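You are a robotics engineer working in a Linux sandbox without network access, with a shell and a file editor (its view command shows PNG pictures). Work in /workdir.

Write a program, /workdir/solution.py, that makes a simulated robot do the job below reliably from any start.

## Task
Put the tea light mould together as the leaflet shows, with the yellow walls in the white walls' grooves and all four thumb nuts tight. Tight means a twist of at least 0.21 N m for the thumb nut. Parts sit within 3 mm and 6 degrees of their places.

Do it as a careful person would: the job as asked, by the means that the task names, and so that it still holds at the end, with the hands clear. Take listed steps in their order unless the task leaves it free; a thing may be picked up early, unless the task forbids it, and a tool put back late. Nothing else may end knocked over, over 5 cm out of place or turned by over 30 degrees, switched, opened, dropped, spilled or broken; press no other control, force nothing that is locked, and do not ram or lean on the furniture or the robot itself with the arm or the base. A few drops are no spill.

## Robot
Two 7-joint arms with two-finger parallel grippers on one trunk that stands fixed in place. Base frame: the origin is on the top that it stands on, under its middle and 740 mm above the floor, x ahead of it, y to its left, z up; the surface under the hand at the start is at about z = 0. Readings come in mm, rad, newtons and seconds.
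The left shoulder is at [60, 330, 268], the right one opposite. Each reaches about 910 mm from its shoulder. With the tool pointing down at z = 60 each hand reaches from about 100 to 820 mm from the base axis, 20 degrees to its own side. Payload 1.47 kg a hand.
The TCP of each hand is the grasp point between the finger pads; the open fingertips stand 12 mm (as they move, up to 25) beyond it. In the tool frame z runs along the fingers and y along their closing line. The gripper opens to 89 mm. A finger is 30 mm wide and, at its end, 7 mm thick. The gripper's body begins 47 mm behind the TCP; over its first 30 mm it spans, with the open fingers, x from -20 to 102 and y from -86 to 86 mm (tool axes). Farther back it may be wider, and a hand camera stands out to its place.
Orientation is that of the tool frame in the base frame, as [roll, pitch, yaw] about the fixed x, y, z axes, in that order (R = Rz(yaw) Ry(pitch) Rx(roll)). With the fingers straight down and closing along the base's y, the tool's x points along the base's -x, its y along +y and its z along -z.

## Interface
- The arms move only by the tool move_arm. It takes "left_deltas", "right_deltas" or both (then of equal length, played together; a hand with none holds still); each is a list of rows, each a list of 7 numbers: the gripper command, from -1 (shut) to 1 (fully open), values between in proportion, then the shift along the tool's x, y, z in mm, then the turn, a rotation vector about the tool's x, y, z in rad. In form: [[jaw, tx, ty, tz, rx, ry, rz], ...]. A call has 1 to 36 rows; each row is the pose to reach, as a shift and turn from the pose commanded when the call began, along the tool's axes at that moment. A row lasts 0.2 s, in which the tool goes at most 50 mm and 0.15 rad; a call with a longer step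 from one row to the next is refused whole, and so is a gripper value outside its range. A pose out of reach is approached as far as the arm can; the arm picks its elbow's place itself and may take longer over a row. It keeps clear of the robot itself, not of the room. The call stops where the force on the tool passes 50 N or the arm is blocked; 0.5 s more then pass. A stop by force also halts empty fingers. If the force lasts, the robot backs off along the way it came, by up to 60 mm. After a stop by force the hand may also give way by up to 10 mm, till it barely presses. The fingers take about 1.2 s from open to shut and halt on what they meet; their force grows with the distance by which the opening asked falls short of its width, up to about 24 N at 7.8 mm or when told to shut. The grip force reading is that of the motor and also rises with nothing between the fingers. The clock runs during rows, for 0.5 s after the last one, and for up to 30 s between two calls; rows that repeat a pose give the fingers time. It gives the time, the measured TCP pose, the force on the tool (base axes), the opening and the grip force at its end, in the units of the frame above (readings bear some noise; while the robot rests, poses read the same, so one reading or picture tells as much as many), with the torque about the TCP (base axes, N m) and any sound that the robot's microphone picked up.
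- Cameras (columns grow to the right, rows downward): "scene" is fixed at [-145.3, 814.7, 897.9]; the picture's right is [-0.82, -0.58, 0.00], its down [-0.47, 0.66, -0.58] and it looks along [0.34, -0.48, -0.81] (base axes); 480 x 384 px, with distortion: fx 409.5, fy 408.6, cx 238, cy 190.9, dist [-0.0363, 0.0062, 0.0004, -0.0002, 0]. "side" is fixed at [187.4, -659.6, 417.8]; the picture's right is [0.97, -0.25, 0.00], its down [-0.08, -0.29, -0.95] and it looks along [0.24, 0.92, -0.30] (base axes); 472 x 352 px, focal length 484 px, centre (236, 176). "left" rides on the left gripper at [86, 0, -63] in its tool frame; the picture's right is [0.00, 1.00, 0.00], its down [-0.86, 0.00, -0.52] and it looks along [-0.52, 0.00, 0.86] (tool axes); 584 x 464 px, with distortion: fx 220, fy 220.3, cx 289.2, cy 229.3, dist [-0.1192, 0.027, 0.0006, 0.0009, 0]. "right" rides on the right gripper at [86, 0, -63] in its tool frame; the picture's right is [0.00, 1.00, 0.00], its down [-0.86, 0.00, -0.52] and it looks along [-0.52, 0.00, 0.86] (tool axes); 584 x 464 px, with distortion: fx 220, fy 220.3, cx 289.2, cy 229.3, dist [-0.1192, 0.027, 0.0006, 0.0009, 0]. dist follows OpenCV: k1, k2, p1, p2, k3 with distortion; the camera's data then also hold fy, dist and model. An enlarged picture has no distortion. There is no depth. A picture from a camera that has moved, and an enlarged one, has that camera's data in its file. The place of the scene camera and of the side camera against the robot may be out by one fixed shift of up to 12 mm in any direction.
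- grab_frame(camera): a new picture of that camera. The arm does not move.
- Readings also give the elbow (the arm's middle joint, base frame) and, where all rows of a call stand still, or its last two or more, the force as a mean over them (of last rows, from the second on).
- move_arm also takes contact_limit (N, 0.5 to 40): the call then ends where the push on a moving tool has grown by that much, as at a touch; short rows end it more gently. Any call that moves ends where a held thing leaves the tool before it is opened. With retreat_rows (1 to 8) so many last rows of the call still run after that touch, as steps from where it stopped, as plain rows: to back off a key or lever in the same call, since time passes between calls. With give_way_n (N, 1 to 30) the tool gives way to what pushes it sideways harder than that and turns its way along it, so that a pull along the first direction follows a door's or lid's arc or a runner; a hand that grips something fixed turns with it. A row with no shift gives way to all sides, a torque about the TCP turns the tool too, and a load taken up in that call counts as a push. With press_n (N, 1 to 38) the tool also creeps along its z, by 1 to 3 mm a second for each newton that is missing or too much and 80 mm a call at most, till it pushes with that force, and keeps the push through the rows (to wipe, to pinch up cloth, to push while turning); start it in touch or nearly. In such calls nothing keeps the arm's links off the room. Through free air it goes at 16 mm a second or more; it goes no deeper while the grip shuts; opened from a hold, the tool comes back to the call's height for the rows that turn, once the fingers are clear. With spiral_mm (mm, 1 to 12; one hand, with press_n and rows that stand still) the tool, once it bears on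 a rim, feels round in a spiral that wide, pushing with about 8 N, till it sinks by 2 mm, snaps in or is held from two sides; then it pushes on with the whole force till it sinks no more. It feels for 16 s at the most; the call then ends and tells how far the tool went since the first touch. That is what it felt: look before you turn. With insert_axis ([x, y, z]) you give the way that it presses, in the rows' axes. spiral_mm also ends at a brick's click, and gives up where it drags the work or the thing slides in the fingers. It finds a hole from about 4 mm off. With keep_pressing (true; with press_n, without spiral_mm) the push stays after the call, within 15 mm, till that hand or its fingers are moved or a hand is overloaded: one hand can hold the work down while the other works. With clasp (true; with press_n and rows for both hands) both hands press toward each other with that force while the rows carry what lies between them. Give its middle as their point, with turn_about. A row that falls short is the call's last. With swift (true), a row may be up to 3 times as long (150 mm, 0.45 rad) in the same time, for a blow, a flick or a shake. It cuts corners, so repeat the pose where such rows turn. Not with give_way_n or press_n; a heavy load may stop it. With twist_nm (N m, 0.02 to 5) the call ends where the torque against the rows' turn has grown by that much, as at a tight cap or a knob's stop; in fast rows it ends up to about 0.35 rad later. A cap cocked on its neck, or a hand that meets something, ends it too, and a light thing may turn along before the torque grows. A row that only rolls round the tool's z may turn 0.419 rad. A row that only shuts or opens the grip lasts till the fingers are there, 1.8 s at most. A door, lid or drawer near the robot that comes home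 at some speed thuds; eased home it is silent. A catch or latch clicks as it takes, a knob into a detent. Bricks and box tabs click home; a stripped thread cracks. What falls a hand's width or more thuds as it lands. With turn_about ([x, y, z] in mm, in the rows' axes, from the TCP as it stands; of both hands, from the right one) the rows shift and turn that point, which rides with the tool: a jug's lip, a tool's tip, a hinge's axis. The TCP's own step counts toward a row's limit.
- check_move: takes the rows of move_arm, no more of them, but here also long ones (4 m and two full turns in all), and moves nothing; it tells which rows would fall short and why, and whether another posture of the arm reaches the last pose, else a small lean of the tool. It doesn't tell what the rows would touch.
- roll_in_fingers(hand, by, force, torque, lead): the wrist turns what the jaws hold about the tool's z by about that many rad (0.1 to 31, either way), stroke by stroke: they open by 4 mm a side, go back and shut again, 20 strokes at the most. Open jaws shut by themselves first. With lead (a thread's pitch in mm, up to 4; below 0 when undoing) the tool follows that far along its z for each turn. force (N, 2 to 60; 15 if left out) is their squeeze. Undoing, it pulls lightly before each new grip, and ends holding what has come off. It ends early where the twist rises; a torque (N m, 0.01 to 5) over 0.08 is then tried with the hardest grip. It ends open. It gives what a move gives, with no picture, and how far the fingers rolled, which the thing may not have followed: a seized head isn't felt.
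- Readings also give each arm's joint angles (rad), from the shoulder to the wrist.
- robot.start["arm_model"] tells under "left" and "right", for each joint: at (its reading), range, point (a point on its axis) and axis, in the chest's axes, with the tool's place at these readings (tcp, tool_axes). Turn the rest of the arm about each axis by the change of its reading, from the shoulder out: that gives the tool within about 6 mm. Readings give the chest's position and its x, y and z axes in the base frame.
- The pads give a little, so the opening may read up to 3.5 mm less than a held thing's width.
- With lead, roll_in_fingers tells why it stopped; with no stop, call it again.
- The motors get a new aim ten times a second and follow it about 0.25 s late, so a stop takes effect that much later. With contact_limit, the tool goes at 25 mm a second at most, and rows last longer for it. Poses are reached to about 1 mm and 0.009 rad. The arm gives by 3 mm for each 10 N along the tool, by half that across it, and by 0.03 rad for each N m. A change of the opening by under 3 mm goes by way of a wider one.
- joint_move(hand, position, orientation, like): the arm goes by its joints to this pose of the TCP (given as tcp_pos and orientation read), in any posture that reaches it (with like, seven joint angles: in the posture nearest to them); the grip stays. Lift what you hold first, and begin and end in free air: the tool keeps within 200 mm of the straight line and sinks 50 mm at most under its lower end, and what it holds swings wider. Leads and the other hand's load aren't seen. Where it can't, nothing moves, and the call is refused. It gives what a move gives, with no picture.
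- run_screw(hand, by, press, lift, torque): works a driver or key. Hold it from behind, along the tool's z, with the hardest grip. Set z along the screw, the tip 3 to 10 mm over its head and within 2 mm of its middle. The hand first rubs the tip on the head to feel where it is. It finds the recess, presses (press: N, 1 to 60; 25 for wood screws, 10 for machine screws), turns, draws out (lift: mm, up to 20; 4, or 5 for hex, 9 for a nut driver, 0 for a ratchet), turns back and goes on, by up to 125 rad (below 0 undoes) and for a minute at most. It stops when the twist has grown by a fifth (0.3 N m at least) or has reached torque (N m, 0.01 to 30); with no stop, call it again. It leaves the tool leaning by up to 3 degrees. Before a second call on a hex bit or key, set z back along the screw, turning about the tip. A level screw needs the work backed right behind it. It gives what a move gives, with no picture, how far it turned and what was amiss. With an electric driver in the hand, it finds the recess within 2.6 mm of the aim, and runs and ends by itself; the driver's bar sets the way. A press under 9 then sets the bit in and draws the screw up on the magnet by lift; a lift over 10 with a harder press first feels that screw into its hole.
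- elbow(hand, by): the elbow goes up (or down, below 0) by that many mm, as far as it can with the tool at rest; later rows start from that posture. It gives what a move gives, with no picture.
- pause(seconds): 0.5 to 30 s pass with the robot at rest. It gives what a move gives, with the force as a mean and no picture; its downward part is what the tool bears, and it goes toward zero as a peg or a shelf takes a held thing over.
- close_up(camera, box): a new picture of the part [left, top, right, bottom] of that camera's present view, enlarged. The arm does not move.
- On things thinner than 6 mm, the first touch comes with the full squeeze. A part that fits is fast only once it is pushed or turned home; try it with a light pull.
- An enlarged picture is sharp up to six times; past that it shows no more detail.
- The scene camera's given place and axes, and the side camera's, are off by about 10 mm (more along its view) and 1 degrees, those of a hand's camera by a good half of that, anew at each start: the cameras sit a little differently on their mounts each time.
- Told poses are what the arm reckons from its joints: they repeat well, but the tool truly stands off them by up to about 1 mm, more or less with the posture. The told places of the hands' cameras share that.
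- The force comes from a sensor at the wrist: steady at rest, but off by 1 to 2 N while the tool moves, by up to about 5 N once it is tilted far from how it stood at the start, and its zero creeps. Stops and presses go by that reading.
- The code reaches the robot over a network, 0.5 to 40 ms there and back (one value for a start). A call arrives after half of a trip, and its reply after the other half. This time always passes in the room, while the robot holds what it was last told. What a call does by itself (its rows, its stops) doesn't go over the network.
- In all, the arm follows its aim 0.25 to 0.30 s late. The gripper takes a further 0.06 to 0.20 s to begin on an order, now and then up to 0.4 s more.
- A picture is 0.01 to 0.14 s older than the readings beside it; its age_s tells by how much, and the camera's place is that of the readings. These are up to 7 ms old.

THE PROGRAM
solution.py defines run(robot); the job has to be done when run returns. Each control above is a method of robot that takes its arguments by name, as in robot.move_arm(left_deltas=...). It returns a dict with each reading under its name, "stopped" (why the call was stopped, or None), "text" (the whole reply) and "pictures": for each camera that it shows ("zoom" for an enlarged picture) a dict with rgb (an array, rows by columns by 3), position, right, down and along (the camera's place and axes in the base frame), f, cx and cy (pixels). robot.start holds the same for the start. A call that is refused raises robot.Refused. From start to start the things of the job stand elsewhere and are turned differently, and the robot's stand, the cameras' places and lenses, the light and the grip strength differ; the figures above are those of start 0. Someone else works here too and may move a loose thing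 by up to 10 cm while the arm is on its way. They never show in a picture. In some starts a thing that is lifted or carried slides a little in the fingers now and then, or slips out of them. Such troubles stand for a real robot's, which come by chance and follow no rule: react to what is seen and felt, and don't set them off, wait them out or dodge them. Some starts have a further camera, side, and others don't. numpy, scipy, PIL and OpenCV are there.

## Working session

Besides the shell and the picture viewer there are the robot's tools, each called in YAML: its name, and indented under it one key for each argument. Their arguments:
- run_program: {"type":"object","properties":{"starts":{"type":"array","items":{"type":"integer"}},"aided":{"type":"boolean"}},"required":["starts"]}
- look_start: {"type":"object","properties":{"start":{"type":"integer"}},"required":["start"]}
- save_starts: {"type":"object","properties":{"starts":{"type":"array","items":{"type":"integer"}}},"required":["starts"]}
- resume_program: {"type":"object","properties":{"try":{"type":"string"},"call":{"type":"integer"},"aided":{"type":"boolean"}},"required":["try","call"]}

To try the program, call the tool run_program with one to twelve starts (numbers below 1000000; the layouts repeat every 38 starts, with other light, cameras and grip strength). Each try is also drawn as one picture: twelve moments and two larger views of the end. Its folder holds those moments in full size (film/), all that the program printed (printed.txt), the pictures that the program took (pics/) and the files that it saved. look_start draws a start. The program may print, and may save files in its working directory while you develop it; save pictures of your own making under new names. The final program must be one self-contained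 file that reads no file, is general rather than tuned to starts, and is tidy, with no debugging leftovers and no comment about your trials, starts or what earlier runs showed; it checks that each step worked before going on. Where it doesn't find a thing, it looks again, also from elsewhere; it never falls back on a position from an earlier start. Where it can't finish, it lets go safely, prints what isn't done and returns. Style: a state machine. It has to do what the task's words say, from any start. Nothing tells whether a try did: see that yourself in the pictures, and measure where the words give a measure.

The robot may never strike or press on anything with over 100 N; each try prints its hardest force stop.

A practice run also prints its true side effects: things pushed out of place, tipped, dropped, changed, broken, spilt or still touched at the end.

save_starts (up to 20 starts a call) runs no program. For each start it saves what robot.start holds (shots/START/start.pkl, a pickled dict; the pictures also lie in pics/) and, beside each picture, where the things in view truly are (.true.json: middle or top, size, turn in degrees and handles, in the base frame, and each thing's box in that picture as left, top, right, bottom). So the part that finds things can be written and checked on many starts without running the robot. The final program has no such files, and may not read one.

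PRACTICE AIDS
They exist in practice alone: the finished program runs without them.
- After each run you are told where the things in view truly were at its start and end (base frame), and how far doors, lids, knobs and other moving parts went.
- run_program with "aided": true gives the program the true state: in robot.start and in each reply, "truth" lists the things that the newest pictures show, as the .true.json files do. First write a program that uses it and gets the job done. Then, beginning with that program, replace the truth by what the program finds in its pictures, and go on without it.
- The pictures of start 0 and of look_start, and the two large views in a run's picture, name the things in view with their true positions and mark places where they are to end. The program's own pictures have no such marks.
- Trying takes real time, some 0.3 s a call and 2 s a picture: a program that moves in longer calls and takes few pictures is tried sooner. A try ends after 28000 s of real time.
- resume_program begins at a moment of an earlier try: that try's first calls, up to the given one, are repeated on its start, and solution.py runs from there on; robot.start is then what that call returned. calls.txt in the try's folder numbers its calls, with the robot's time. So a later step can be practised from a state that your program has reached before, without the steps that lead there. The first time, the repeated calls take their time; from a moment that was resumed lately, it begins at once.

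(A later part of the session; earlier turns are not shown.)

run_program:
  starts: [12,0,1,2,3,4,5,6]

```text
start 12: the program ran to its end; ended at 19 s after 174 calls; force stops 0; side effects: none; picture: runs/021_start12/film.png
truly, at the start (base frame, mm): mould plate middle [237.0, 426.0, 39.0], turned -86.0 degrees; mould core middle [372.0, 453.0, 10.0], turned 75.0 degrees; long mould wall middle [316.0, 592.0, 20.0], turned -176.0 degrees; short mould wall middle [42.0, 497.0, 20.0], turned -164.0 degrees; clamp bar middle [141.0, 221.0, 16.0], turned -113.0 degrees; mould core middle [297.0, 198.0, 10.0], turned -105.0 degrees; long mould wall middle [137.0, 682.0, 20.0], turned 16.0 degrees; short mould wall middle [333.0, 721.0, 20.0], turned 132.0 degrees; clamp bar middle [112.0, 153.0, 16.0], turned -113.0 degrees; thumb nut middle [397.0, -31.0, 8.0], turned -110.0 degrees; thumb nut middle [353.0, 385.0, 8.0], turned 43.0 degrees; thumb nut middle [321.0, 261.0, 8.0], turned -113.0 degrees; thumb nut middle [409.0, 302.0, 8.0], turned 166.0 degrees; resin clock face middle [286.0, -100.0, 46.0], turned -65.0 degrees; clock face block middle [286.0, -100.0, 20.0], turned -90.0 degrees; clock leaflet middle [580.0, -355.0, 133.0], turned -90.0 degrees
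truly, at the end (base frame, mm): mould plate middle [237.0, 426.0, 39.0], turned -86.0 degrees; mould core middle [372.0, 453.0, 10.0], turned 75.0 degrees; long mould wall middle [316.0, 592.0, 20.0], turned -176.0 degrees; short mould wall middle [42.0, 497.0, 20.0], turned -164.0 degrees; clamp bar middle [141.0, 221.0, 16.0], turned -113.0 degrees; mould core middle [297.0, 198.0, 10.0], turned -105.0 degrees; long mould wall middle [137.0, 682.0, 20.0], turned 16.0 degrees; short mould wall middle [333.0, 721.0, 20.0], turned 132.0 degrees; clamp bar middle [112.0, 153.0, 16.0], turned -113.0 degrees; thumb nut middle [397.0, -31.0, 8.0], turned -110.0 degrees; thumb nut middle [353.0, 385.0, 8.0], turned 43.0 degrees; thumb nut middle [321.0, 261.0, 8.0], turned -113.0 degrees; thumb nut middle [409.0, 302.0, 8.0], turned 166.0 degrees; resin clock face middle [286.0, -100.0, 46.0], turned -65.0 degrees; clock leaflet middle [580.0, -355.0, 133.0], turned -90.0 degrees; stud holder middle [296.0, -533.0, 6.0], turned -90.0 degrees

start 0: the program ran to its end; ended at 14 s after 174 calls; force stops 0; side effects: none; picture: runs/021_start0/film.png
truly, at the start (base frame, mm): mould plate middle [316.0, 296.0, 39.0], turned 85.0 degrees; mould core middle [572.0, 6.0, 10.0], turned -128.0 degrees; long mould wall middle [464.0, 624.0, 20.0], turned 5.0 degrees; short mould wall middle [337.0, 494.0, 20.0], turned -4.0 degrees; clamp bar middle [299.0, 57.0, 16.0], turned -105.0 degrees; mould core middle [186.0, 256.0, 10.0], turned 50.0 degrees; long mould wall middle [173.0, 600.0, 20.0], turned 166.0 degrees; short mould wall middle [451.0, 336.0, 20.0], turned 40.0 degrees; clamp bar middle [280.0, -14.0, 16.0], turned -105.0 degrees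; thumb nut middle [127.0, 102.0, 8.0], turned 21.0 degrees; thumb nut middle [446.0, 204.0, 8.0], turned -61.0 degrees; thumb nut middle [423.0, 112.0, 8.0], turned -117.0 degrees; thumb nut middle [597.0, -65.0, 8.0], turned 78.0 degrees; clamp bar rest middle [289.0, 22.0, 6.0], turned -105.0 degrees; resin clock face middle [336.0, -250.0, 46.0], turned -65.0 degrees; mould leaflet middle [598.0, 304.0, 133.0], turned -90.0 degrees
truly, at the end (base frame, mm): mould plate middle [316.0, 296.0, 39.0], turned 85.0 degrees; mould core middle [572.0, 6.0, 10.0], turned -128.0 degrees; long mould wall middle [464.0, 624.0, 20.0], turned 5.0 degrees; short mould wall middle [337.0, 494.0, 20.0], turned -4.0 degrees; clamp bar middle [299.0, 57.0, 16.0], turned -105.0 degrees; mould core middle [186.0, 256.0, 10.0], turned 50.0 degrees; long mould wall middle [173.0, 600.0, 20.0], turned 166.0 degrees; short mould wall middle [451.0, 336.0, 20.0], turned 40.0 degrees; clamp bar middle [280.0, -14.0, 16.0], turned -105.0 degrees; thumb nut middle [127.0, 102.0, 8.0], turned 21.0 degrees; thumb nut middle [446.0, 204.0, 8.0], turned -61.0 degrees; thumb nut middle [423.0, 112.0, 8.0], turned -117.0 degrees; thumb nut middle [597.0, -65.0, 8.0], turned 78.0 degrees; resin clock face middle [336.0, -250.0, 46.0], turned -65.0 degrees; clamp bar rest middle [289.0, 22.0, 6.0], turned -105.0 degrees; clock leaflet middle [630.0, -505.0, 133.0], turned -90.0 degrees

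start 1: the program ran to its end; ended at 17 s after 174 calls; force stops 0; side effects: none; picture: runs/021_start1/film.png
truly, at the start (base frame, mm): mould plate middle [299.0, 26.0, 39.0], turned -98.0 degrees; mould core middle [137.0, 100.0, 10.0], turned 60.0 degrees; long mould wall middle [237.0, 249.0, 20.0], turned 176.0 degrees; short mould wall middle [391.0, 208.0, 20.0], turned 162.0 degrees; clamp bar middle [195.0, -154.0, 16.0], turned -98.0 degrees; mould core middle [428.0, 121.0, 10.0], turned -145.0 degrees; long mould wall middle [291.0, 331.0, 20.0], turned 4.0 degrees; short mould wall middle [358.0, 425.0, 20.0], turned 143.0 degrees; clamp bar middle [185.0, -227.0, 16.0], turned -98.0 degrees; thumb nut middle [466.0, -250.0, 8.0], turned 52.0 degrees; thumb nut middle [317.0, -192.0, 8.0], turned 134.0 degrees; thumb nut middle [386.0, -228.0, 8.0], turned 20.0 degrees; thumb nut middle [83.0, -50.0, 8.0], turned 167.0 degrees; mould leaflet middle [580.0, 65.0, 133.0], turned -90.0 degrees; clamp bar rest middle [190.0, -190.0, 6.0], turned -98.0 degrees; resin clock face middle [286.0, -450.0, 46.0], turned -65.0 degrees
truly, at the end (base frame, mm): mould plate middle [299.0, 26.0, 39.0], turned -98.0 degrees; mould core middle [137.0, 100.0, 10.0], turned 60.0 degrees; long mould wall middle [237.0, 249.0, 20.0], turned 176.0 degrees; short mould wall middle [391.0, 208.0, 20.0], turned 162.0 degrees; clamp bar middle [195.0, -154.0, 16.0], turned -98.0 degrees; mould core middle [428.0, 121.0, 10.0], turned -145.0 degrees; long mould wall middle [291.0, 331.0, 20.0], turned 4.0 degrees; short mould wall middle [358.0, 425.0, 20.0], turned 143.0 degrees; clamp bar middle [185.0, -227.0, 16.0], turned -98.0 degrees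; thumb nut middle [466.0, -250.0, 8.0], turned 52.0 degrees; thumb nut middle [317.0, -192.0, 8.0], turned 134.0 degrees; thumb nut middle [386.0, -228.0, 8.0], turned 20.0 degrees; thumb nut middle [83.0, -50.0, 8.0], turned 167.0 degrees; resin clock face middle [286.0, -450.0, 46.0], turned -65.0 degrees; clamp bar rest middle [190.0, -190.0, 6.0], turned -98.0 degrees; mould leaflet middle [580.0, 65.0, 133.0], turned -90.0 degrees

start 2: the program ran to its end; ended at 16 s after 174 calls; force stops 0; side effects: none; picture: runs/021_start2/film.png
truly, at the start (base frame, mm): mould plate middle [236.0, 29.0, 39.0], turned 179.0 degrees; mould core middle [387.0, -283.0, 10.0], turned 38.0 degrees; long mould wall middle [252.0, 150.0, 20.0], turned 176.0 degrees; short mould wall middle [65.0, 169.0, 20.0], turned 58.0 degrees; clamp bar middle [288.0, -247.0, 16.0], turned -123.0 degrees; mould core middle [113.0, -108.0, 10.0], turned 154.0 degrees; long mould wall middle [434.0, 358.0, 20.0], turned -176.0 degrees; short mould wall middle [332.0, 237.0, 20.0], turned -156.0 degrees; clamp bar middle [248.0, -309.0, 16.0], turned -123.0 degrees; thumb nut middle [408.0, 118.0, 8.0], turned -140.0 degrees; thumb nut middle [414.0, 37.0, 8.0], turned 50.0 degrees; thumb nut middle [221.0, -90.0, 8.0], turned -143.0 degrees; thumb nut middle [342.0, -142.0, 8.0], turned -97.0 degrees; mould leaflet middle [567.0, 112.0, 133.0], turned -91.0 degrees; clamp bar rest middle [268.0, -278.0, 6.0], turned -123.0 degrees
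truly, at the end (base frame, mm): mould plate middle [236.0, 29.0, 39.0], turned 179.0 degrees; mould core middle [387.0, -283.0, 10.0], turned 38.0 degrees; long mould wall middle [252.0, 150.0, 20.0], turned 176.0 degrees; short mould wall middle [65.0, 169.0, 20.0], turned 58.0 degrees; clamp bar middle [288.0, -247.0, 16.0], turned -123.0 degrees; mould core middle [113.0, -108.0, 10.0], turned 154.0 degrees; long mould wall middle [434.0, 358.0, 20.0], turned -176.0 degrees; short mould wall middle [332.0, 237.0, 20.0], turned -156.0 degrees; clamp bar middle [248.0, -309.0, 16.0], turned -123.0 degrees; thumb nut middle [408.0, 118.0, 8.0], turned -140.0 degrees; thumb nut middle [414.0, 37.0, 8.0], turned 50.0 degrees; thumb nut middle [221.0, -90.0, 8.0], turned -143.0 degrees; thumb nut middle [342.0, -142.0, 8.0], turned -97.0 degrees; clamp bar rest middle [268.0, -278.0, 6.0], turned -123.0 degrees; resin clock face middle [286.0, -500.0, 46.0], turned -65.0 degrees

start 3: the program ran to its end; ended at 15 s after 174 calls; force stops 0; side effects: none; picture: runs/021_start3/film.png
truly, at the start (base frame, mm): mould plate middle [358.0, 232.0, 39.0], turned 31.0 degrees; mould core middle [311.0, -163.0, 10.0], turned 166.0 degrees; long mould wall middle [263.0, 477.0, 20.0], turned 20.0 degrees; short mould wall middle [139.0, 198.0, 20.0], turned 90.0 degrees; clamp bar middle [280.0, -20.0, 16.0], turned -89.0 degrees; mould core middle [47.0, 99.0, 10.0], turned -25.0 degrees; long mould wall middle [358.0, 388.0, 20.0], turned 3.0 degrees; short mould wall middle [545.0, 461.0, 20.0], turned -105.0 degrees; clamp bar middle [282.0, -94.0, 16.0], turned -89.0 degrees; thumb nut middle [465.0, -109.0, 8.0], turned -97.0 degrees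; thumb nut middle [433.0, 33.0, 8.0], turned 158.0 degrees; thumb nut middle [445.0, -40.0, 8.0], turned 167.0 degrees; thumb nut middle [390.0, -110.0, 8.0], turned -158.0 degrees; clamp bar rest middle [281.0, -57.0, 6.0], turned -89.0 degrees; mould leaflet middle [622.0, 158.0, 133.0], turned -87.0 degrees
truly, at the end (base frame, mm): mould plate middle [358.0, 232.0, 39.0], turned 31.0 degrees; mould core middle [311.0, -163.0, 10.0], turned 166.0 degrees; long mould wall middle [263.0, 477.0, 20.0], turned 20.0 degrees; short mould wall middle [139.0, 198.0, 20.0], turned 90.0 degrees; clamp bar middle [280.0, -20.0, 16.0], turned -89.0 degrees; mould core middle [47.0, 99.0, 10.0], turned -25.0 degrees; long mould wall middle [358.0, 388.0, 20.0], turned 3.0 degrees; short mould wall middle [545.0, 461.0, 20.0], turned -105.0 degrees; clamp bar middle [282.0, -94.0, 16.0], turned -89.0 degrees; thumb nut middle [465.0, -109.0, 8.0], turned -97.0 degrees; thumb nut middle [433.0, 33.0, 8.0], turned 158.0 degrees; thumb nut middle [445.0, -40.0, 8.0], turned 167.0 degrees; thumb nut middle [390.0, -110.0, 8.0], turned -158.0 degrees; resin clock face middle [336.0, -350.0, 46.0], turned -65.0 degrees; clamp bar rest middle [281.0, -57.0, 6.0], turned -89.0 degrees

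start 4: the program ran to its end; ended at 14 s after 174 calls; force stops 0; side effects: none; picture: runs/021_start4/film.png
truly, at the start (base frame, mm): mould plate middle [331.0, 273.0, 39.0], turned -90.0 degrees; mould core middle [174.0, 320.0, 10.0], turned -21.0 degrees; long mould wall middle [335.0, 432.0, 20.0], turned 177.0 degrees; short mould wall middle [256.0, 603.0, 20.0], turned 48.0 degrees; clamp bar middle [213.0, 23.0, 16.0], turned -71.0 degrees; mould core middle [436.0, 93.0, 10.0], turned 52.0 degrees; long mould wall middle [160.0, 543.0, 20.0], turned -4.0 degrees; short mould wall middle [443.0, 348.0, 20.0], turned 152.0 degrees; clamp bar middle [236.0, -47.0, 16.0], turned -71.0 degrees; thumb nut middle [321.0, 101.0, 8.0], turned 43.0 degrees; thumb nut middle [475.0, 9.0, 8.0], turned -33.0 degrees; thumb nut middle [241.0, 91.0, 8.0], turned -33.0 degrees; thumb nut middle [197.0, 174.0, 8.0], turned 104.0 degrees; mould leaflet middle [621.0, 277.0, 133.0], turned -90.0 degrees; clamp bar rest middle [224.0, -12.0, 6.0], turned -71.0 degrees; resin clock face middle [336.0, -250.0, 46.0], turned -65.0 degrees
truly, at the end (base frame, mm): mould plate middle [331.0, 273.0, 39.0], turned -90.0 degrees; mould core middle [174.0, 320.0, 10.0], turned -21.0 degrees; long mould wall middle [335.0, 432.0, 20.0], turned 177.0 degrees; short mould wall middle [256.0, 603.0, 20.0], turned 48.0 degrees; clamp bar middle [213.0, 23.0, 16.0], turned -71.0 degrees; mould core middle [436.0, 93.0, 10.0], turned 52.0 degrees; long mould wall middle [160.0, 543.0, 20.0], turned -4.0 degrees; short mould wall middle [443.0, 348.0, 20.0], turned 152.0 degrees; clamp bar middle [236.0, -47.0, 16.0], turned -71.0 degrees; thumb nut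 middle [321.0, 101.0, 8.0], turned 43.0 degrees; thumb nut middle [475.0, 9.0, 8.0], turned -33.0 degrees; thumb nut middle [241.0, 91.0, 8.0], turned -33.0 degrees; thumb nut middle [197.0, 174.0, 8.0], turned 104.0 degrees; resin clock face middle [336.0, -250.0, 46.0], turned -65.0 degrees; clock face block middle [336.0, -250.0, 20.0], turned -90.0 degrees; clamp bar rest middle [224.0, -12.0, 6.0], turned -71.0 degrees

start 5: the program ran to its end; ended at 14 s after 174 calls; force stops 0; side effects: none; picture: runs/021_start5/film.png
truly, at the start (base frame, mm): mould plate middle [330.0, 274.0, 39.0], turned -75.0 degrees; mould core middle [125.0, 11.0, 10.0], turned -117.0 degrees; long mould wall middle [351.0, 474.0, 20.0], turned -19.0 degrees; short mould wall middle [545.0, 599.0, 20.0], turned 38.0 degrees; clamp bar middle [271.0, 38.0, 16.0], turned -52.0 degrees; mould core middle [435.0, -99.0, 10.0], turned 127.0 degrees; long mould wall middle [474.0, 282.0, 20.0], turned -81.0 degrees; short mould wall middle [103.0, 474.0, 20.0], turned -118.0 degrees; clamp bar middle [316.0, -20.0, 16.0], turned -52.0 degrees; thumb nut middle [413.0, 84.0, 8.0], turned -178.0 degrees; thumb nut middle [489.0, -1.0, 8.0], turned 134.0 degrees; thumb nut middle [484.0, 108.0, 8.0], turned 80.0 degrees; thumb nut middle [118.0, 211.0, 8.0], turned -174.0 degrees; clamp bar rest middle [294.0, 9.0, 6.0], turned -52.0 degrees; resin clock face middle [336.0, -250.0, 46.0], turned -65.0 degrees; mould leaflet middle [629.0, 280.0, 133.0], turned -90.0 degrees
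truly, at the end (base frame, mm): mould plate middle [330.0, 274.0, 39.0], turned -75.0 degrees; mould core middle [125.0, 11.0, 10.0], turned -117.0 degrees; long mould wall middle [351.0, 474.0, 20.0], turned -19.0 degrees; short mould wall middle [545.0, 599.0, 20.0], turned 38.0 degrees; clamp bar middle [271.0, 38.0, 16.0], turned -52.0 degrees; mould core middle [435.0, -99.0, 10.0], turned 127.0 degrees; long mould wall middle [474.0, 282.0, 20.0], turned -81.0 degrees; short mould wall middle [103.0, 474.0, 20.0], turned -118.0 degrees; clamp bar middle [316.0, -20.0, 16.0], turned -52.0 degrees; thumb nut middle [413.0, 84.0, 8.0], turned -178.0 degrees; thumb nut middle [489.0, -1.0, 8.0], turned 134.0 degrees; thumb nut middle [484.0, 108.0, 8.0], turned 80.0 degrees; thumb nut middle [118.0, 211.0, 8.0], turned -174.0 degrees; resin clock face middle [336.0, -250.0, 46.0], turned -65.0 degrees; clamp bar rest middle [294.0, 9.0, 6.0], turned -52.0 degrees; clock leaflet middle [630.0, -505.0, 133.0], turned -90.0 degrees

start 6: the program ran to its end; ended at 20 s after 174 calls; force stops 0; side effects: none; picture: runs/021_start6/film.png
truly, at the start (base frame, mm): mould plate middle [224.0, 142.0, 39.0], turned -2.0 degrees; mould core middle [360.0, -40.0, 10.0], turned 10.0 degrees; long mould wall middle [337.0, 262.0, 20.0], turned -8.0 degrees; short mould wall middle [283.0, 497.0, 20.0], turned 99.0 degrees; clamp bar middle [233.0, -185.0, 16.0], turned -117.0 degrees; mould core middle [91.0, -6.0, 10.0], turned -106.0 degrees; long mould wall middle [182.0, 436.0, 20.0], turned 176.0 degrees; short mould wall middle [300.0, 366.0, 20.0], turned -129.0 degrees; clamp bar middle [199.0, -251.0, 16.0], turned -117.0 degrees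; thumb nut middle [248.0, 36.0, 8.0], turned -67.0 degrees; thumb nut middle [337.0, -136.0, 8.0], turned -11.0 degrees; thumb nut middle [424.0, -3.0, 8.0], turned -162.0 degrees; thumb nut middle [191.0, -6.0, 8.0], turned 115.0 degrees; mould leaflet middle [569.0, 44.0, 133.0], turned -89.0 degrees; clamp bar rest middle [216.0, -218.0, 6.0], turned -117.0 degrees
truly, at the end (base frame, mm): mould plate middle [224.0, 142.0, 39.0], turned -2.0 degrees; mould core middle [360.0, -40.0, 10.0], turned 10.0 degrees; long mould wall middle [337.0, 262.0, 20.0], turned -8.0 degrees; short mould wall middle [283.0, 497.0, 20.0], turned 99.0 degrees; clamp bar middle [233.0, -185.0, 16.0], turned -117.0 degrees; mould core middle [91.0, -6.0, 10.0], turned -106.0 degrees; long mould wall middle [182.0, 436.0, 20.0], turned 176.0 degrees; short mould wall middle [300.0, 366.0, 20.0], turned -129.0 degrees; clamp bar middle [199.0, -251.0, 16.0], turned -117.0 degrees; thumb nut middle [248.0, 36.0, 8.0], turned -67.0 degrees; thumb nut middle [337.0, -136.0, 8.0], turned -11.0 degrees; thumb nut middle [424.0, -3.0, 8.0], turned -162.0 degrees; thumb nut middle [191.0, -6.0, 8.0], turned 115.0 degrees; resin clock face middle [286.0, -400.0, 46.0], turned -65.0 degrees; clamp bar rest middle [216.0, -218.0, 6.0], turned -117.0 degrees; mould leaflet middle [569.0, 44.0, 133.0], turned -89.0 degrees
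```

```bash
cd /workdir && ls && wc -l src/* && cat dev/probe.py && cat dev/build.py
```

```text
dev
pics
runs
shots
solution.py
src
start0
tmp
    22 src/0_head.py
   251 src/a_geometry.py
   163 src/b_parts.py
   445 src/c_vision.py
   375 src/d_world.py
   275 src/e_hand.py
   328 src/f_plan.py
   520 src/g_job.py
  2379 total
KEYS={220.0: 7}

import pickle,re
def run(robot):
    i=KEYS[round(float(robot.start['pictures']['left']['f']),3)]
    job=Job(robot); L,R=job.hands
    for h in job.hands: h.line(raised(h.aim,380-h.aim[2,3]))
    def chk(h,poses):
        try: return robot.check_move(**{h.name+'_deltas':h.rows(poses)})['text']
        except robot.Refused as e: return 'REFUSED '+str(e)
    def st(h,l): print(l,h.tool[:3,3].round(),round(heading(h.tool),2),h.joints,h.elbow)
    if i==0:
        job.park(R); L.set_opening(40)
        for yaw in (0.6,):
            job.travel(L,tool_pose(397,-31,134,.5)); job.travel(L,tool_pose(204,331,134,yaw)); st(L,'hover')
            g=tool_pose(204,331,100,yaw); print(chk(L,[g])); print(chk(L,[between(L.aim,g,k/10) for k in range(1,11)]))
            L.line(tool_pose(204,331,260,yaw)); st(L,'up')
            L.update(robot.elbow(hand='left',by=200),L.aim); st(L,'raised')
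            L.update(robot.elbow(hand='left',by=-60),L.aim); st(L,'lowered'); print(chk(L,[g]))
            for like in ([0.6,-1.2,-0.7,2.7,-0.5,1.6,0.8],):
                rep=robot.joint_move(hand='left',position=L.aim[:3,3].tolist(),orientation=Rotation.from_matrix(L.aim[:3,:3]).as_euler('xyz').tolist(),like=like)
                print(rep['text'][-200:]); L.update(rep,L.aim); st(L,'joint'); print(chk(L,[g]))
            L.line(g,step=15); st(L,'down'); L.line(tool_pose(204,331,260,yaw)); st(L,'up')
            job.travel(L,tool_pose(300,247,380,0)); st(L,'mid')
            rep=robot.joint_move(hand='left',position=L.aim[:3,3].tolist(),orientation=Rotation.from_matrix(L.aim[:3,:3]).as_euler('xyz').tolist(),like=[1.4,.4,-1.1,2.2,-2.6,-.8,2.5])
            L.update(rep,L.aim); st(L,'flipped'); print(L.take_usual_posture()); st(L,'usual')
        return
    xy,h={1:((146,-380),R),2:((143,-201),R),3:((155,-213),R),4:((160,-330),R),5:((143,-201),L),6:((129,-138),R),7:((190,-330),R)}[i]
    job.park(L if h is R else R); h.set_opening(43); job.travel(h,tool_pose(340,h.side*247,300,0.0)); out={}
    for k in range(24):
        for lean in (-.52,-.26,0,.26,.52,.8,1.18):
            b=h.bearing(shift(*xy)); yaw=b+wrap(k*math.pi/12+.01)
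            tips=tool_pose(*xy,2+15*abs(math.sin(lean)),yaw,lean)@shift(z=4*abs(lean)); tool=tips@shift(z=-fingertip(27))
            stops=stand_offs(tool); way=thinned(h.sweep(h.aim,h.present_roll(),stops[0],round_shoulder=True),11)+stops[1:]+[tool]
            t=chk(h,way+[raised(tool,105)]); out[k,lean]=(tool,len(way),t)
    pickle.dump((xy,h.name,out),open('probe.pkl','wb'))
import glob,sys
def source(dev=True):
    s=''.join(open(f).read() for f in sorted(glob.glob('/workdir/src/*.py')))
    return s
if __name__=='__main__':
    s=source()
    for extra in sys.argv[1:]: s+='\n\n'+open(extra).read()
    open('/workdir/solution.py','w').write(s)
    compile(s,'solution.py','exec'); print(len(s.splitlines()),'lines')
```

```bash
cd /workdir && cat src/0_head.py src/a_geometry.py src/b_parts.py
```

```text
"""Puts the tea light mould together: cores, long walls, short walls, clamp bars, thumb nuts.

The hand cameras find everything by fitting models of the parts to edges in the pictures.  A state
machine takes one part at a time from the table to its seat and checks each step by sight and feel.
Lengths are in millimetres, angles in radians.
"""

import functools
import itertools
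import math

import cv2
import numpy as np
from scipy.optimize import least_squares
from scipy.spatial import ConvexHull
from scipy.spatial.transform import Rotation

# What a surface looks like.  HOLE marks the rim of a hole, which is darker inside.
BLUE, PINK, YELLOW, PALE, DARK, METAL, NOT_TABLE, HOLE = range(8)
COLOURED = (BLUE, PINK, YELLOW, PALE)       # without bare metal, whose glints make false edges


# ----------------------------------------------------------------------------
# Rigid transforms (4 x 4 matrices, millimetres)
# ----------------------------------------------------------------------------

X_AXIS, Y_AXIS, UP = np.eye(3)


def frame(rotation=None, origin=(0, 0, 0)):
    pose = np.eye(4)
    if rotation is not None:
        pose[:3, :3] = rotation
    pose[:3, 3] = origin
    return pose


def shift(x=0.0, y=0.0, z=0.0):
    return frame(None, (x, y, z))


def upright(x, y, z, yaw=0.0):
    c, s = math.cos(yaw), math.sin(yaw)
    return frame([[c, -s, 0], [s, c, 0], [0, 0, 1]], (x, y, z))


def nudge(step):
    """The transform of a shift (step[:3]) and a rotation vector (step[3:6])."""
    return frame(cv2.Rodrigues(np.asarray(step[3:6], float))[0], step[:3])


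def turned(axis, angle):
    return frame(cv2.Rodrigues(axis * angle)[0])


def inverse(pose):
    return frame(pose[:3, :3].T, -pose[:3, :3].T @ pose[:3, 3])


def apply(pose, points):
    return np.asarray(points, float) @ pose[:3, :3].T + pose[:3, 3]


def turn_of(pose):
    return Rotation.from_matrix(pose[:3, :3]).as_rotvec()


def angle_between(a, b):
    return float(np.linalg.norm(turn_of(inverse(a) @ b)))


def tilted(pose, old, new):
    """The pose turned about its own origin, the short way, so that direction `old` becomes `new`."""
    axis = np.cross(old, new)
    sine = np.linalg.norm(axis)
    turn = turned(axis / sine if sine > 1e-9 else Y_AXIS, math.atan2(sine, old @ new))
    return frame((turn @ pose)[:3, :3], pose[:3, 3])


def raised(pose, by):
    return shift(z=by) @ pose


def yaw_of(pose):
    return math.atan2(pose[1, 0], pose[0, 0])


def on_table(pose):
    return upright(*pose[:2, 3], 0, yaw_of(pose))


def wrap(angle, period=2 * math.pi):
    return (angle + period / 2) % period - period / 2


def unit(vectors):
    return vectors / np.maximum(np.linalg.norm(vectors, axis=-1, keepdims=True), 1e-12)


def cross(a, b):
    return np.array([a[1] * b[2] - a[2] * b[1], a[2] * b[0] - a[0] * b[2], a[0] * b[1] - a[1] * b[0]])


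def square_to(axis, vector):
    """The direction of that part of the vector which is at right angles to the axis."""
    rest = vector - (vector @ axis) * axis
    return rest / max(math.sqrt(rest @ rest), 1e-12)


def gap(a, b):
    """Horizontal distance between two poses."""
    return float(np.linalg.norm(a[:2, 3] - b[:2, 3]))


# ----------------------------------------------------------------------------
# Shapes: convex solids that hide things, and the edges that a camera can see
# ----------------------------------------------------------------------------


def rectangle(length, width):
    return np.array([[1, -1], [1, 1], [-1, 1], [-1, -1]]) * (length / 2, width / 2)


def polygon(radius, sides, centre=(0, 0), phase=0.0):
    angles = phase + np.arange(sides) * 2 * math.pi / sides
    return np.c_[np.cos(angles), np.sin(angles)] * radius + centre


class Shape:
    """Edge samples carry the normals of the two faces that meet there and the tint of the solid."""

    def __init__(self, *tints):
        self.tints = tints          # those for which the whole shape can be mistaken
        self.solids = []
        self.corners = np.zeros((0, 3))
        self._samples = []
        self._hulls = []

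    def edge(self, a, b, face1, face2, tint, step, bevel=0.0, outline_only=False):
        a, b = np.asarray(a, float), np.asarray(b, float)
        count = max(1, int(round(np.linalg.norm(b - a) / step)))
        for part in (np.arange(count) + 0.5) / count:
            self._samples.append([*(a + (b - a) * part), *unit(b - a), *face1, *face2,
                                  tint, bevel, outline_only])

    def solid(self, points):
        points = np.asarray(points, float)
        self._hulls.append(ConvexHull(points))
        self.solids.append(np.unique(self._hulls[-1].equations.round(5), axis=0))
        self.corners = np.vstack([self.corners, points])
        return self

    def post(self, centre, radius, low, high):
        return self.solid([[*p, z] for p in polygon(radius * 1.03, 12, centre) for z in (low, high)])

    def block(self, x, y, z):
        return self.solid(list(itertools.product(x, y, z)))

    def prism(self, outline, low, high, tint, step=4.0, bevel=0.0, smooth=False):
        """An upright prism; with a bevel, the outline and heights are those of its inner core."""
        outline = np.asarray(outline, float)
        ahead = np.roll(outline, -1, axis=0)
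        along = unit(ahead - outline)
        sides = np.c_[along[:, 1], -along[:, 0], np.zeros(len(outline))]
        for i, (a, b) in enumerate(zip(outline, ahead)):
            self.edge([*a, high], [*b, high], UP, sides[i], tint, step, bevel)
            self.edge([*a, low], [*b, low], -UP, sides[i], tint, step, bevel)
            if np.cross(sides[i - 1], sides[i])[2] > 0:
                self.edge([*a, low], [*a, high], sides[i - 1], sides[i], tint, step, bevel, smooth)
        outer = outline + bevel * (sides + np.roll(sides, 1, axis=0))[:, :2]
        return self.solid([[*p, z] for p in outer for z in (low - bevel, high + bevel)])

    def hole(self, centre, radius, height, facing=1):
        for way in polygon(1.0, 16):
            point, along = np.r_[centre + radius * way, height], np.array([-way[1], way[0], 0])
            self.edge(point - 0.01 * along, point + 0.01 * along, facing * UP, np.r_[-way, 0], HOLE, 1.0)
        return self

    def add(self, other, pose):
        for hull in other._hulls:
            self.solid(apply(pose, hull.points))
        vectors = other.samples[:, :12].reshape(-1, 4, 3) @ pose[:3, :3].T
        vectors[:, 0] += pose[:3, 3]
        self._samples += np.c_[vectors.reshape(-1, 12), other.samples[:, 12:]].tolist()
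        return self

    def bottom(self, pose):
        return apply(pose, self.corners)[:, 2].min()

    def samples(self):
        return np.array(self._samples, float)

    def skin(self):
        """Points along the edges of the solids, for measuring clearances."""
        points = [self.corners]
        for hull in self._hulls:
            for face, beside in enumerate(hull.neighbors):
                for k, other in enumerate(beside):
                    if other > face and hull.equations[face, :3] @ hull.equations[other, :3] < 0.999:
                        a, b = hull.points[np.delete(hull.simplices[face], k)]
                        points.append(np.linspace(a, b, 2 + int(np.linalg.norm(b - a) / 7))[1:-1])
        return np.vstack(points)

    def ball(self):
        middle = (self.corners.min(axis=0) + self.corners.max(axis=0)) / 2
        return middle, np.linalg.norm(self.corners - middle, axis=1).max()

    def first_hit(self, pose, eye, points, margin=0.0):
        """At what fraction of the way from the eye to each point the shape is met; 1 where it is not."""
        back = inverse(pose)
        start, rays = apply(back, eye), apply(back, points) - apply(back, eye)
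        middle, radius = self.ball
        near = np.linalg.norm(np.cross(unit(rays), middle - start), axis=1) < radius + 2 * abs(margin)
        rays, hits = rays[near], np.ones(len(rays))
        for planes in self.solids if len(rays) else ():
            room = margin - planes[:, 3] - planes[:, :3] @ start
            rate = rays @ planes[:, :3].T
            with np.errstate(divide="ignore", invalid="ignore"):
                crossing = room / rate
            enter = np.maximum(np.where(rate < 0, crossing, 0.0).max(axis=1), 0.0)
            leave = np.where(rate >= 0, crossing, 1.0).min(axis=1)
            hits[near] = np.minimum(hits[near], np.where(enter < leave, enter, 1.0))
        return hits

    def hides(self, pose, eye, points, margin=0.0):
        return self.first_hit(pose, eye, points, margin) < 1

    def depth(self, pose, points):
        """Roughly how far each point is outside the shape (negative inside)."""
        local = apply(inverse(pose), points)
        return np.min([(local @ p[:, :3].T + p[:, 3]).max(axis=1) for p in self.solids], axis=0)

    def visible_edges(self, pose, eye, others=()):
        """Edge points, tangents and outward normals (own frame), tints, and which are outlines."""
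        table = self.samples
        own_eye = apply(inverse(pose), eye)
        sight = unit(own_eye - table[:, 0:3])
        front1 = np.sum(sight * table[:, 6:9], axis=1)
        front2 = np.sum(sight * table[:, 9:12], axis=1)
        outline = (front1 > 0) != (front2 > 0)
        crease = (front1 > 0.08) & (front2 > 0.08) & (table[:, 14] == 0)
        rim = table[:, 12] == HOLE
        keep = np.where(rim, front1 > 0.2, outline | crease)
        table, sight, outline, rim = table[keep], sight[keep], outline[keep], rim[keep]
        middle = unit(table[:, 6:9] + table[:, 9:12])
        across = unit(np.cross(table[:, 3:6], sight))
        across *= np.where(np.sum(across * middle, axis=1) < 0, -1.0, 1.0)[:, None]
        outward = np.where(rim[:, None], table[:, 9:12], np.where(outline[:, None], across, middle))
        points = table[:, 0:3] + outward * table[:, 13:14]
        clear = np.where(rim[:, None], table[:, 6:9], outward) * (0.3 + 0.5 * table[:, 13:14])
        seen = ~self.hides(np.eye(4), own_eye, points + clear)
        for shape, place, margin in others:
            seen &= ~shape.hides(place, eye, apply(pose, points), margin)
        tints = table[:, 12].astype(int)
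        return points[seen], table[seen, 3:6], outward[seen], tints[seen], (outline | rim)[seen]


def separation(shape, pose, other, place, enough):
    """A lower bound on the distance between two shapes, worked out only up to `enough`."""
    nearest = enough
    for (one, at), (two, to) in itertools.permutations([(shape, pose), (other, place)]):
        middle, radius = two.ball
        if np.linalg.norm(apply(to, middle) - apply(at, one.ball[0])) > radius + one.ball[1] + enough:
            break
        points = apply(inverse(to) @ at, one.skin)
        inside = (points > two.corners.min(axis=0) - enough) & (points < two.corners.max(axis=0) + enough)
        points = points[inside.all(axis=1)]
        if len(points):
            nearest = min(nearest, two.depth(np.eye(4), points).min())
    return nearest


# ----------------------------------------------------------------------------
# The kit, the other things on the table, and the gripper
# ----------------------------------------------------------------------------

PLATE_TOP, MAT_TOP, PIN_TOP, STUD_TOP = 14.0, 20.0, 27.0, 77.0
STUD_X, STUD_Y, PIN_X, GROOVE_X = 92.0, 38.0, 34.0, 77.0
WALL_TOP = MAT_TOP + 40.0
BAR_TOP = WALL_TOP + 8.0
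STUDS = [(i * STUD_X, j * STUD_Y) for i, j in ((1, 1), (-1, -1), (1, -1), (-1, 1))]
REST_TOP = 12.0


def plate_shape():
    shape = Shape().prism(rectangle(248.4, 138.4), 0.8, PLATE_TOP - 0.8, METAL, 6.0, bevel=0.8)
    shape.prism(rectangle(231.0, 111.0), PLATE_TOP + 0.5, MAT_TOP - 0.5, BLUE, 4.0, bevel=0.5)
    for stud in STUDS:
        shape.prism(polygon(2.85, 20, stud), MAT_TOP, STUD_TOP - 0.7, METAL, 5.0, smooth=True)
    for side in (1, -1):
        shape.post((side * PIN_X, 0), 3.0, MAT_TOP, PIN_TOP)
    return shape


def core_shape():
    shape = Shape(PINK).prism(polygon(19.5, 40), -9, 9, PINK, 3.0, bevel=0.5, smooth=True)
    return shape.hole((0, 0), 3.3, -9.5, -1)


def long_wall_shape():
    """The grooves are on the +y side."""
    outline = [(110, -10), (110, 10)]
    for x in (GROOVE_X, -GROOVE_X):
        outline += [(x + 6.8, 10), (x + 6.8, 5.2), (x - 6.8, 5.2), (x - 6.8, 10)]
    shape = Shape(PALE, METAL).prism(outline + [(-110, 10), (-110, -10)], -20, 20, PALE, 4.0)
    for x, side in itertools.product((STUD_X, -STUD_X), (1, -1)):
        shape.hole((x, 0), 3.7, 20 * side, side)
    return shape


def short_wall_shape():
    return Shape(YELLOW).prism(rectangle(62.6, 9.6), -18.8, 18.8, YELLOW, 2.5, bevel=1.2)


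def bar_shape():
    shape = Shape(METAL, PALE).prism(rectangle(104, 36), -4, 4, METAL, 3.0)
    for x, side in itertools.product((STUD_Y, -STUD_Y), (1, -1)):
        shape.hole((x, 0), 3.7, 4 * side, side)
    return shape


def nut_shape():
    """A knob on a narrow brass hub."""
    shape = Shape(DARK).prism(polygon(13.7, 36), -3.5, 7.5, DARK, 3.0, smooth=True).post((0, 0), 7, -7.5, -3.5)
    return shape.hole((0, 0), 3.1, 7.5)


def leaflet_shape():
    """A board that leans away along +x from its foot at x = 0."""
    shape, top = Shape(PALE, METAL, DARK, YELLOW), np.array([160.0, 0, 265])
    front = unit(np.array([-265.0, 0, 160]))
    shape.edge((0, -210, 0), (0, 210, 0), front, -UP, PALE, 10.0)
    for side in (1, -1):
        shape.edge((0, 210 * side, 0), top + (0, 210 * side, 0), front, (0, side, 0), PALE, 10.0)
    return shape.solid([(x, y, z) for x, z in ((0, 0), (160, 265), (193, 0)) for y in (210, -210)])


class Mark:
    """A feature that tells which way round a part is: its points differ in colour from plain ones."""

    def __init__(self, points, plain, facing, channels):
        self.points, self.plain = np.array(points, float), np.array(plain, float)
        self.facing, self.channels = facing, channels


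def ring(radius, height, count=8):
    return np.c_[polygon(radius, count), np.full(count, height)]


GROOVE_MARKS = [Mark([(x + dx, 7.6, 20 * side) for dx in (-3, 0, 3)], [(x + dx, 7.6, 20 * side) for dx in (-13, 14, -18)],
                     side * UP, (2, 2, 1)) for x in (GROOVE_X, -GROOVE_X) for side in (1, -1)]
HOLE_MARKS = [Mark(ring(1.0, -9.5, 4), ring(9.0, -9.5), -UP, (0, 0, 1))]
HUB_MARKS = [Mark(ring(5.3, -7.5), ring(11.5, -3.5), -UP, (0, 1, 0))] + [
    Mark([7 * way - 5.5 * UP], [13.7 * way + 2 * UP], way, (0, 1, 0)) for way in ring(1, 0)]


class Kind:
    """A kind of part.  Its frame is at its middle, z up, and the fingers close along its y to seat it."""

    def __init__(self, name, shape, size, seats, entry, guided, tip_height, symmetry, marks=()):
        self.name, self.shape, self.tint, self.seats = name, shape, shape.tints[0], seats
        self.size = np.array(size, float)
        self.length, self.width, self.height = size
        self.entry = entry              # height at which its underside first meets the mould
        self.guided = guided            # height over its seat from which it can be pressed home without jamming
        self.tip_height = tip_height    # of the fingertips over its underside
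        self.round = symmetry is None
        self.turns = np.arange(24) * math.pi / 12 if self.round else symmetry   # about z, leaving it the same
        self.marks = marks
        self.edges = shape.samples[shape.samples[:, 12] == self.tint]
        body = shift(z=self.edges[:, 2].mean())
        self.flip = body @ turned(Y_AXIS if self.round else UP, math.pi) @ inverse(body)    # only marks show it

    @property
    def outline(self):
        return polygon(self.width / 2, 16) if self.round else rectangle(self.length, self.width)

    def regrips(self, up):
        """How often a part that lies with this direction of its own upward has to be turned to stand right."""
        axis = np.abs(up).argmax()
        if axis == 2:
            return 2 if self.round and up[2] < 0 else 0
        return 2 if axis == 1 and self.length > FULL_OPENING else 1


PLATE = plate_shape()
CORE = Kind("mould core", core_shape(), (40, 40, 19), [upright(s * PIN_X, 0, MAT_TOP + 9.5) for s in (1, -1)],
            PIN_TOP, 6.0, 3.5, None, HOLE_MARKS)
LONG_WALL = Kind("long wall", long_wall_shape(), (220, 20, 40),
                 [upright(0, -STUD_Y, MAT_TOP + 20), upright(0, STUD_Y, MAT_TOP + 20, math.pi)],
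                 STUD_TOP, 9.0, 21.0, (0,), GROOVE_MARKS)
SHORT_WALL = Kind("short wall", short_wall_shape(), (65, 12, 40),
                  [upright(s * GROOVE_X, 0, MAT_TOP + 20, math.pi / 2) for s in (1, -1)],
                  WALL_TOP, 39.0, 21.0, (0, math.pi))
BAR = Kind("clamp bar", bar_shape(), (104, 36, 8),
           [upright(s * STUD_X, 0, WALL_TOP + 4, math.pi / 2) for s in (1, -1)],
           STUD_TOP, 7.0, 1.5, (0, math.pi))
NUT = Kind("thumb nut", nut_shape(), (27.4, 27.4, 15), [upright(x, y, BAR_TOP + 7.5) for x, y in STUDS],
           STUD_TOP, 12.0, 3.5, None, HUB_MARKS)
LEAFLET_ORDER = (CORE, LONG_WALL, SHORT_WALL, BAR, NUT)

LEAFLET = leaflet_shape()
CLOCK = Shape(DARK, PALE, METAL).prism(polygon(110, 48), 40, 52, NOT_TABLE, 15.0, smooth=True).post((0, 0), 71, 0, 40)
BAR_REST = (Shape(YELLOW, PINK).block((17, 27), (-60, 60), (0, REST_TOP)).block((-27, -17), (-60, 60), (0, REST_TOP))
            .block((-17, 17), (-5, 5), (0, 5)))
ARM_BASE = (Shape(PALE, METAL).post((0, 0), 65, 0, 12).post((0, 0), 49, 0, 160).post((0, 0), 85, 160, 340)
            .block((-110, 0), (-35, 35), (0, 60)))
TRUNK = (Shape(DARK, PALE, METAL).post((0, 0), 52, 0, 75).block((-115, 68), (-30, 30), (70, 105))
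         .solid([(x + dx, y, z) for x, z in ((0, 100), (-110, 760)) for dx in (-25, 25) for y in (-25, 25)]))

FULL_OPENING = 89.0


def fingertip(opening):
    """How far the fingertips stand beyond the TCP; they swing out on links as they close."""
    return math.sqrt(54.7 ** 2 - (opening / 2 - 9) ** 2) - 29.7


@functools.lru_cache(maxsize=None)
def gripper(opening, with_camera=True):
    shape, half, tip = Shape(), opening / 2, fingertip(opening)
    for s in (1, -1):
        shape.block((-15.3, 15.3), (s * half, s * (half + 7.5)), (tip - 39, tip))
        shape.block((-9.5, 9.5), (s * half, s * (half + 14)), (tip - 40, tip - 9))
        shape.block((-14, 14), (s * min(half, 25), s * (half + 18)), (-47, tip - 36))
        links = ((half + 5, tip - 40), (half + 18, tip - 40), (min(half + 49, 88), tip - 58),
                 (min(half + 49, 88), tip - 76), (45, -85))
        shape.solid([(x, s * y, z) for x in (-8, 8) for y, z in links])
    shape.solid([(s * x, y, z) for s in (1, -1) for x, z in ((24, -43), (34, -140)) for y in (-50, 50)])
    if with_camera:
        shape.block((-52, -25), (-18, 18), (-108, -68)).block((60, 106), (-24, 24), (-95, -52))
        shape.post((0, 0), 50, -300, -140)
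    return shape
```

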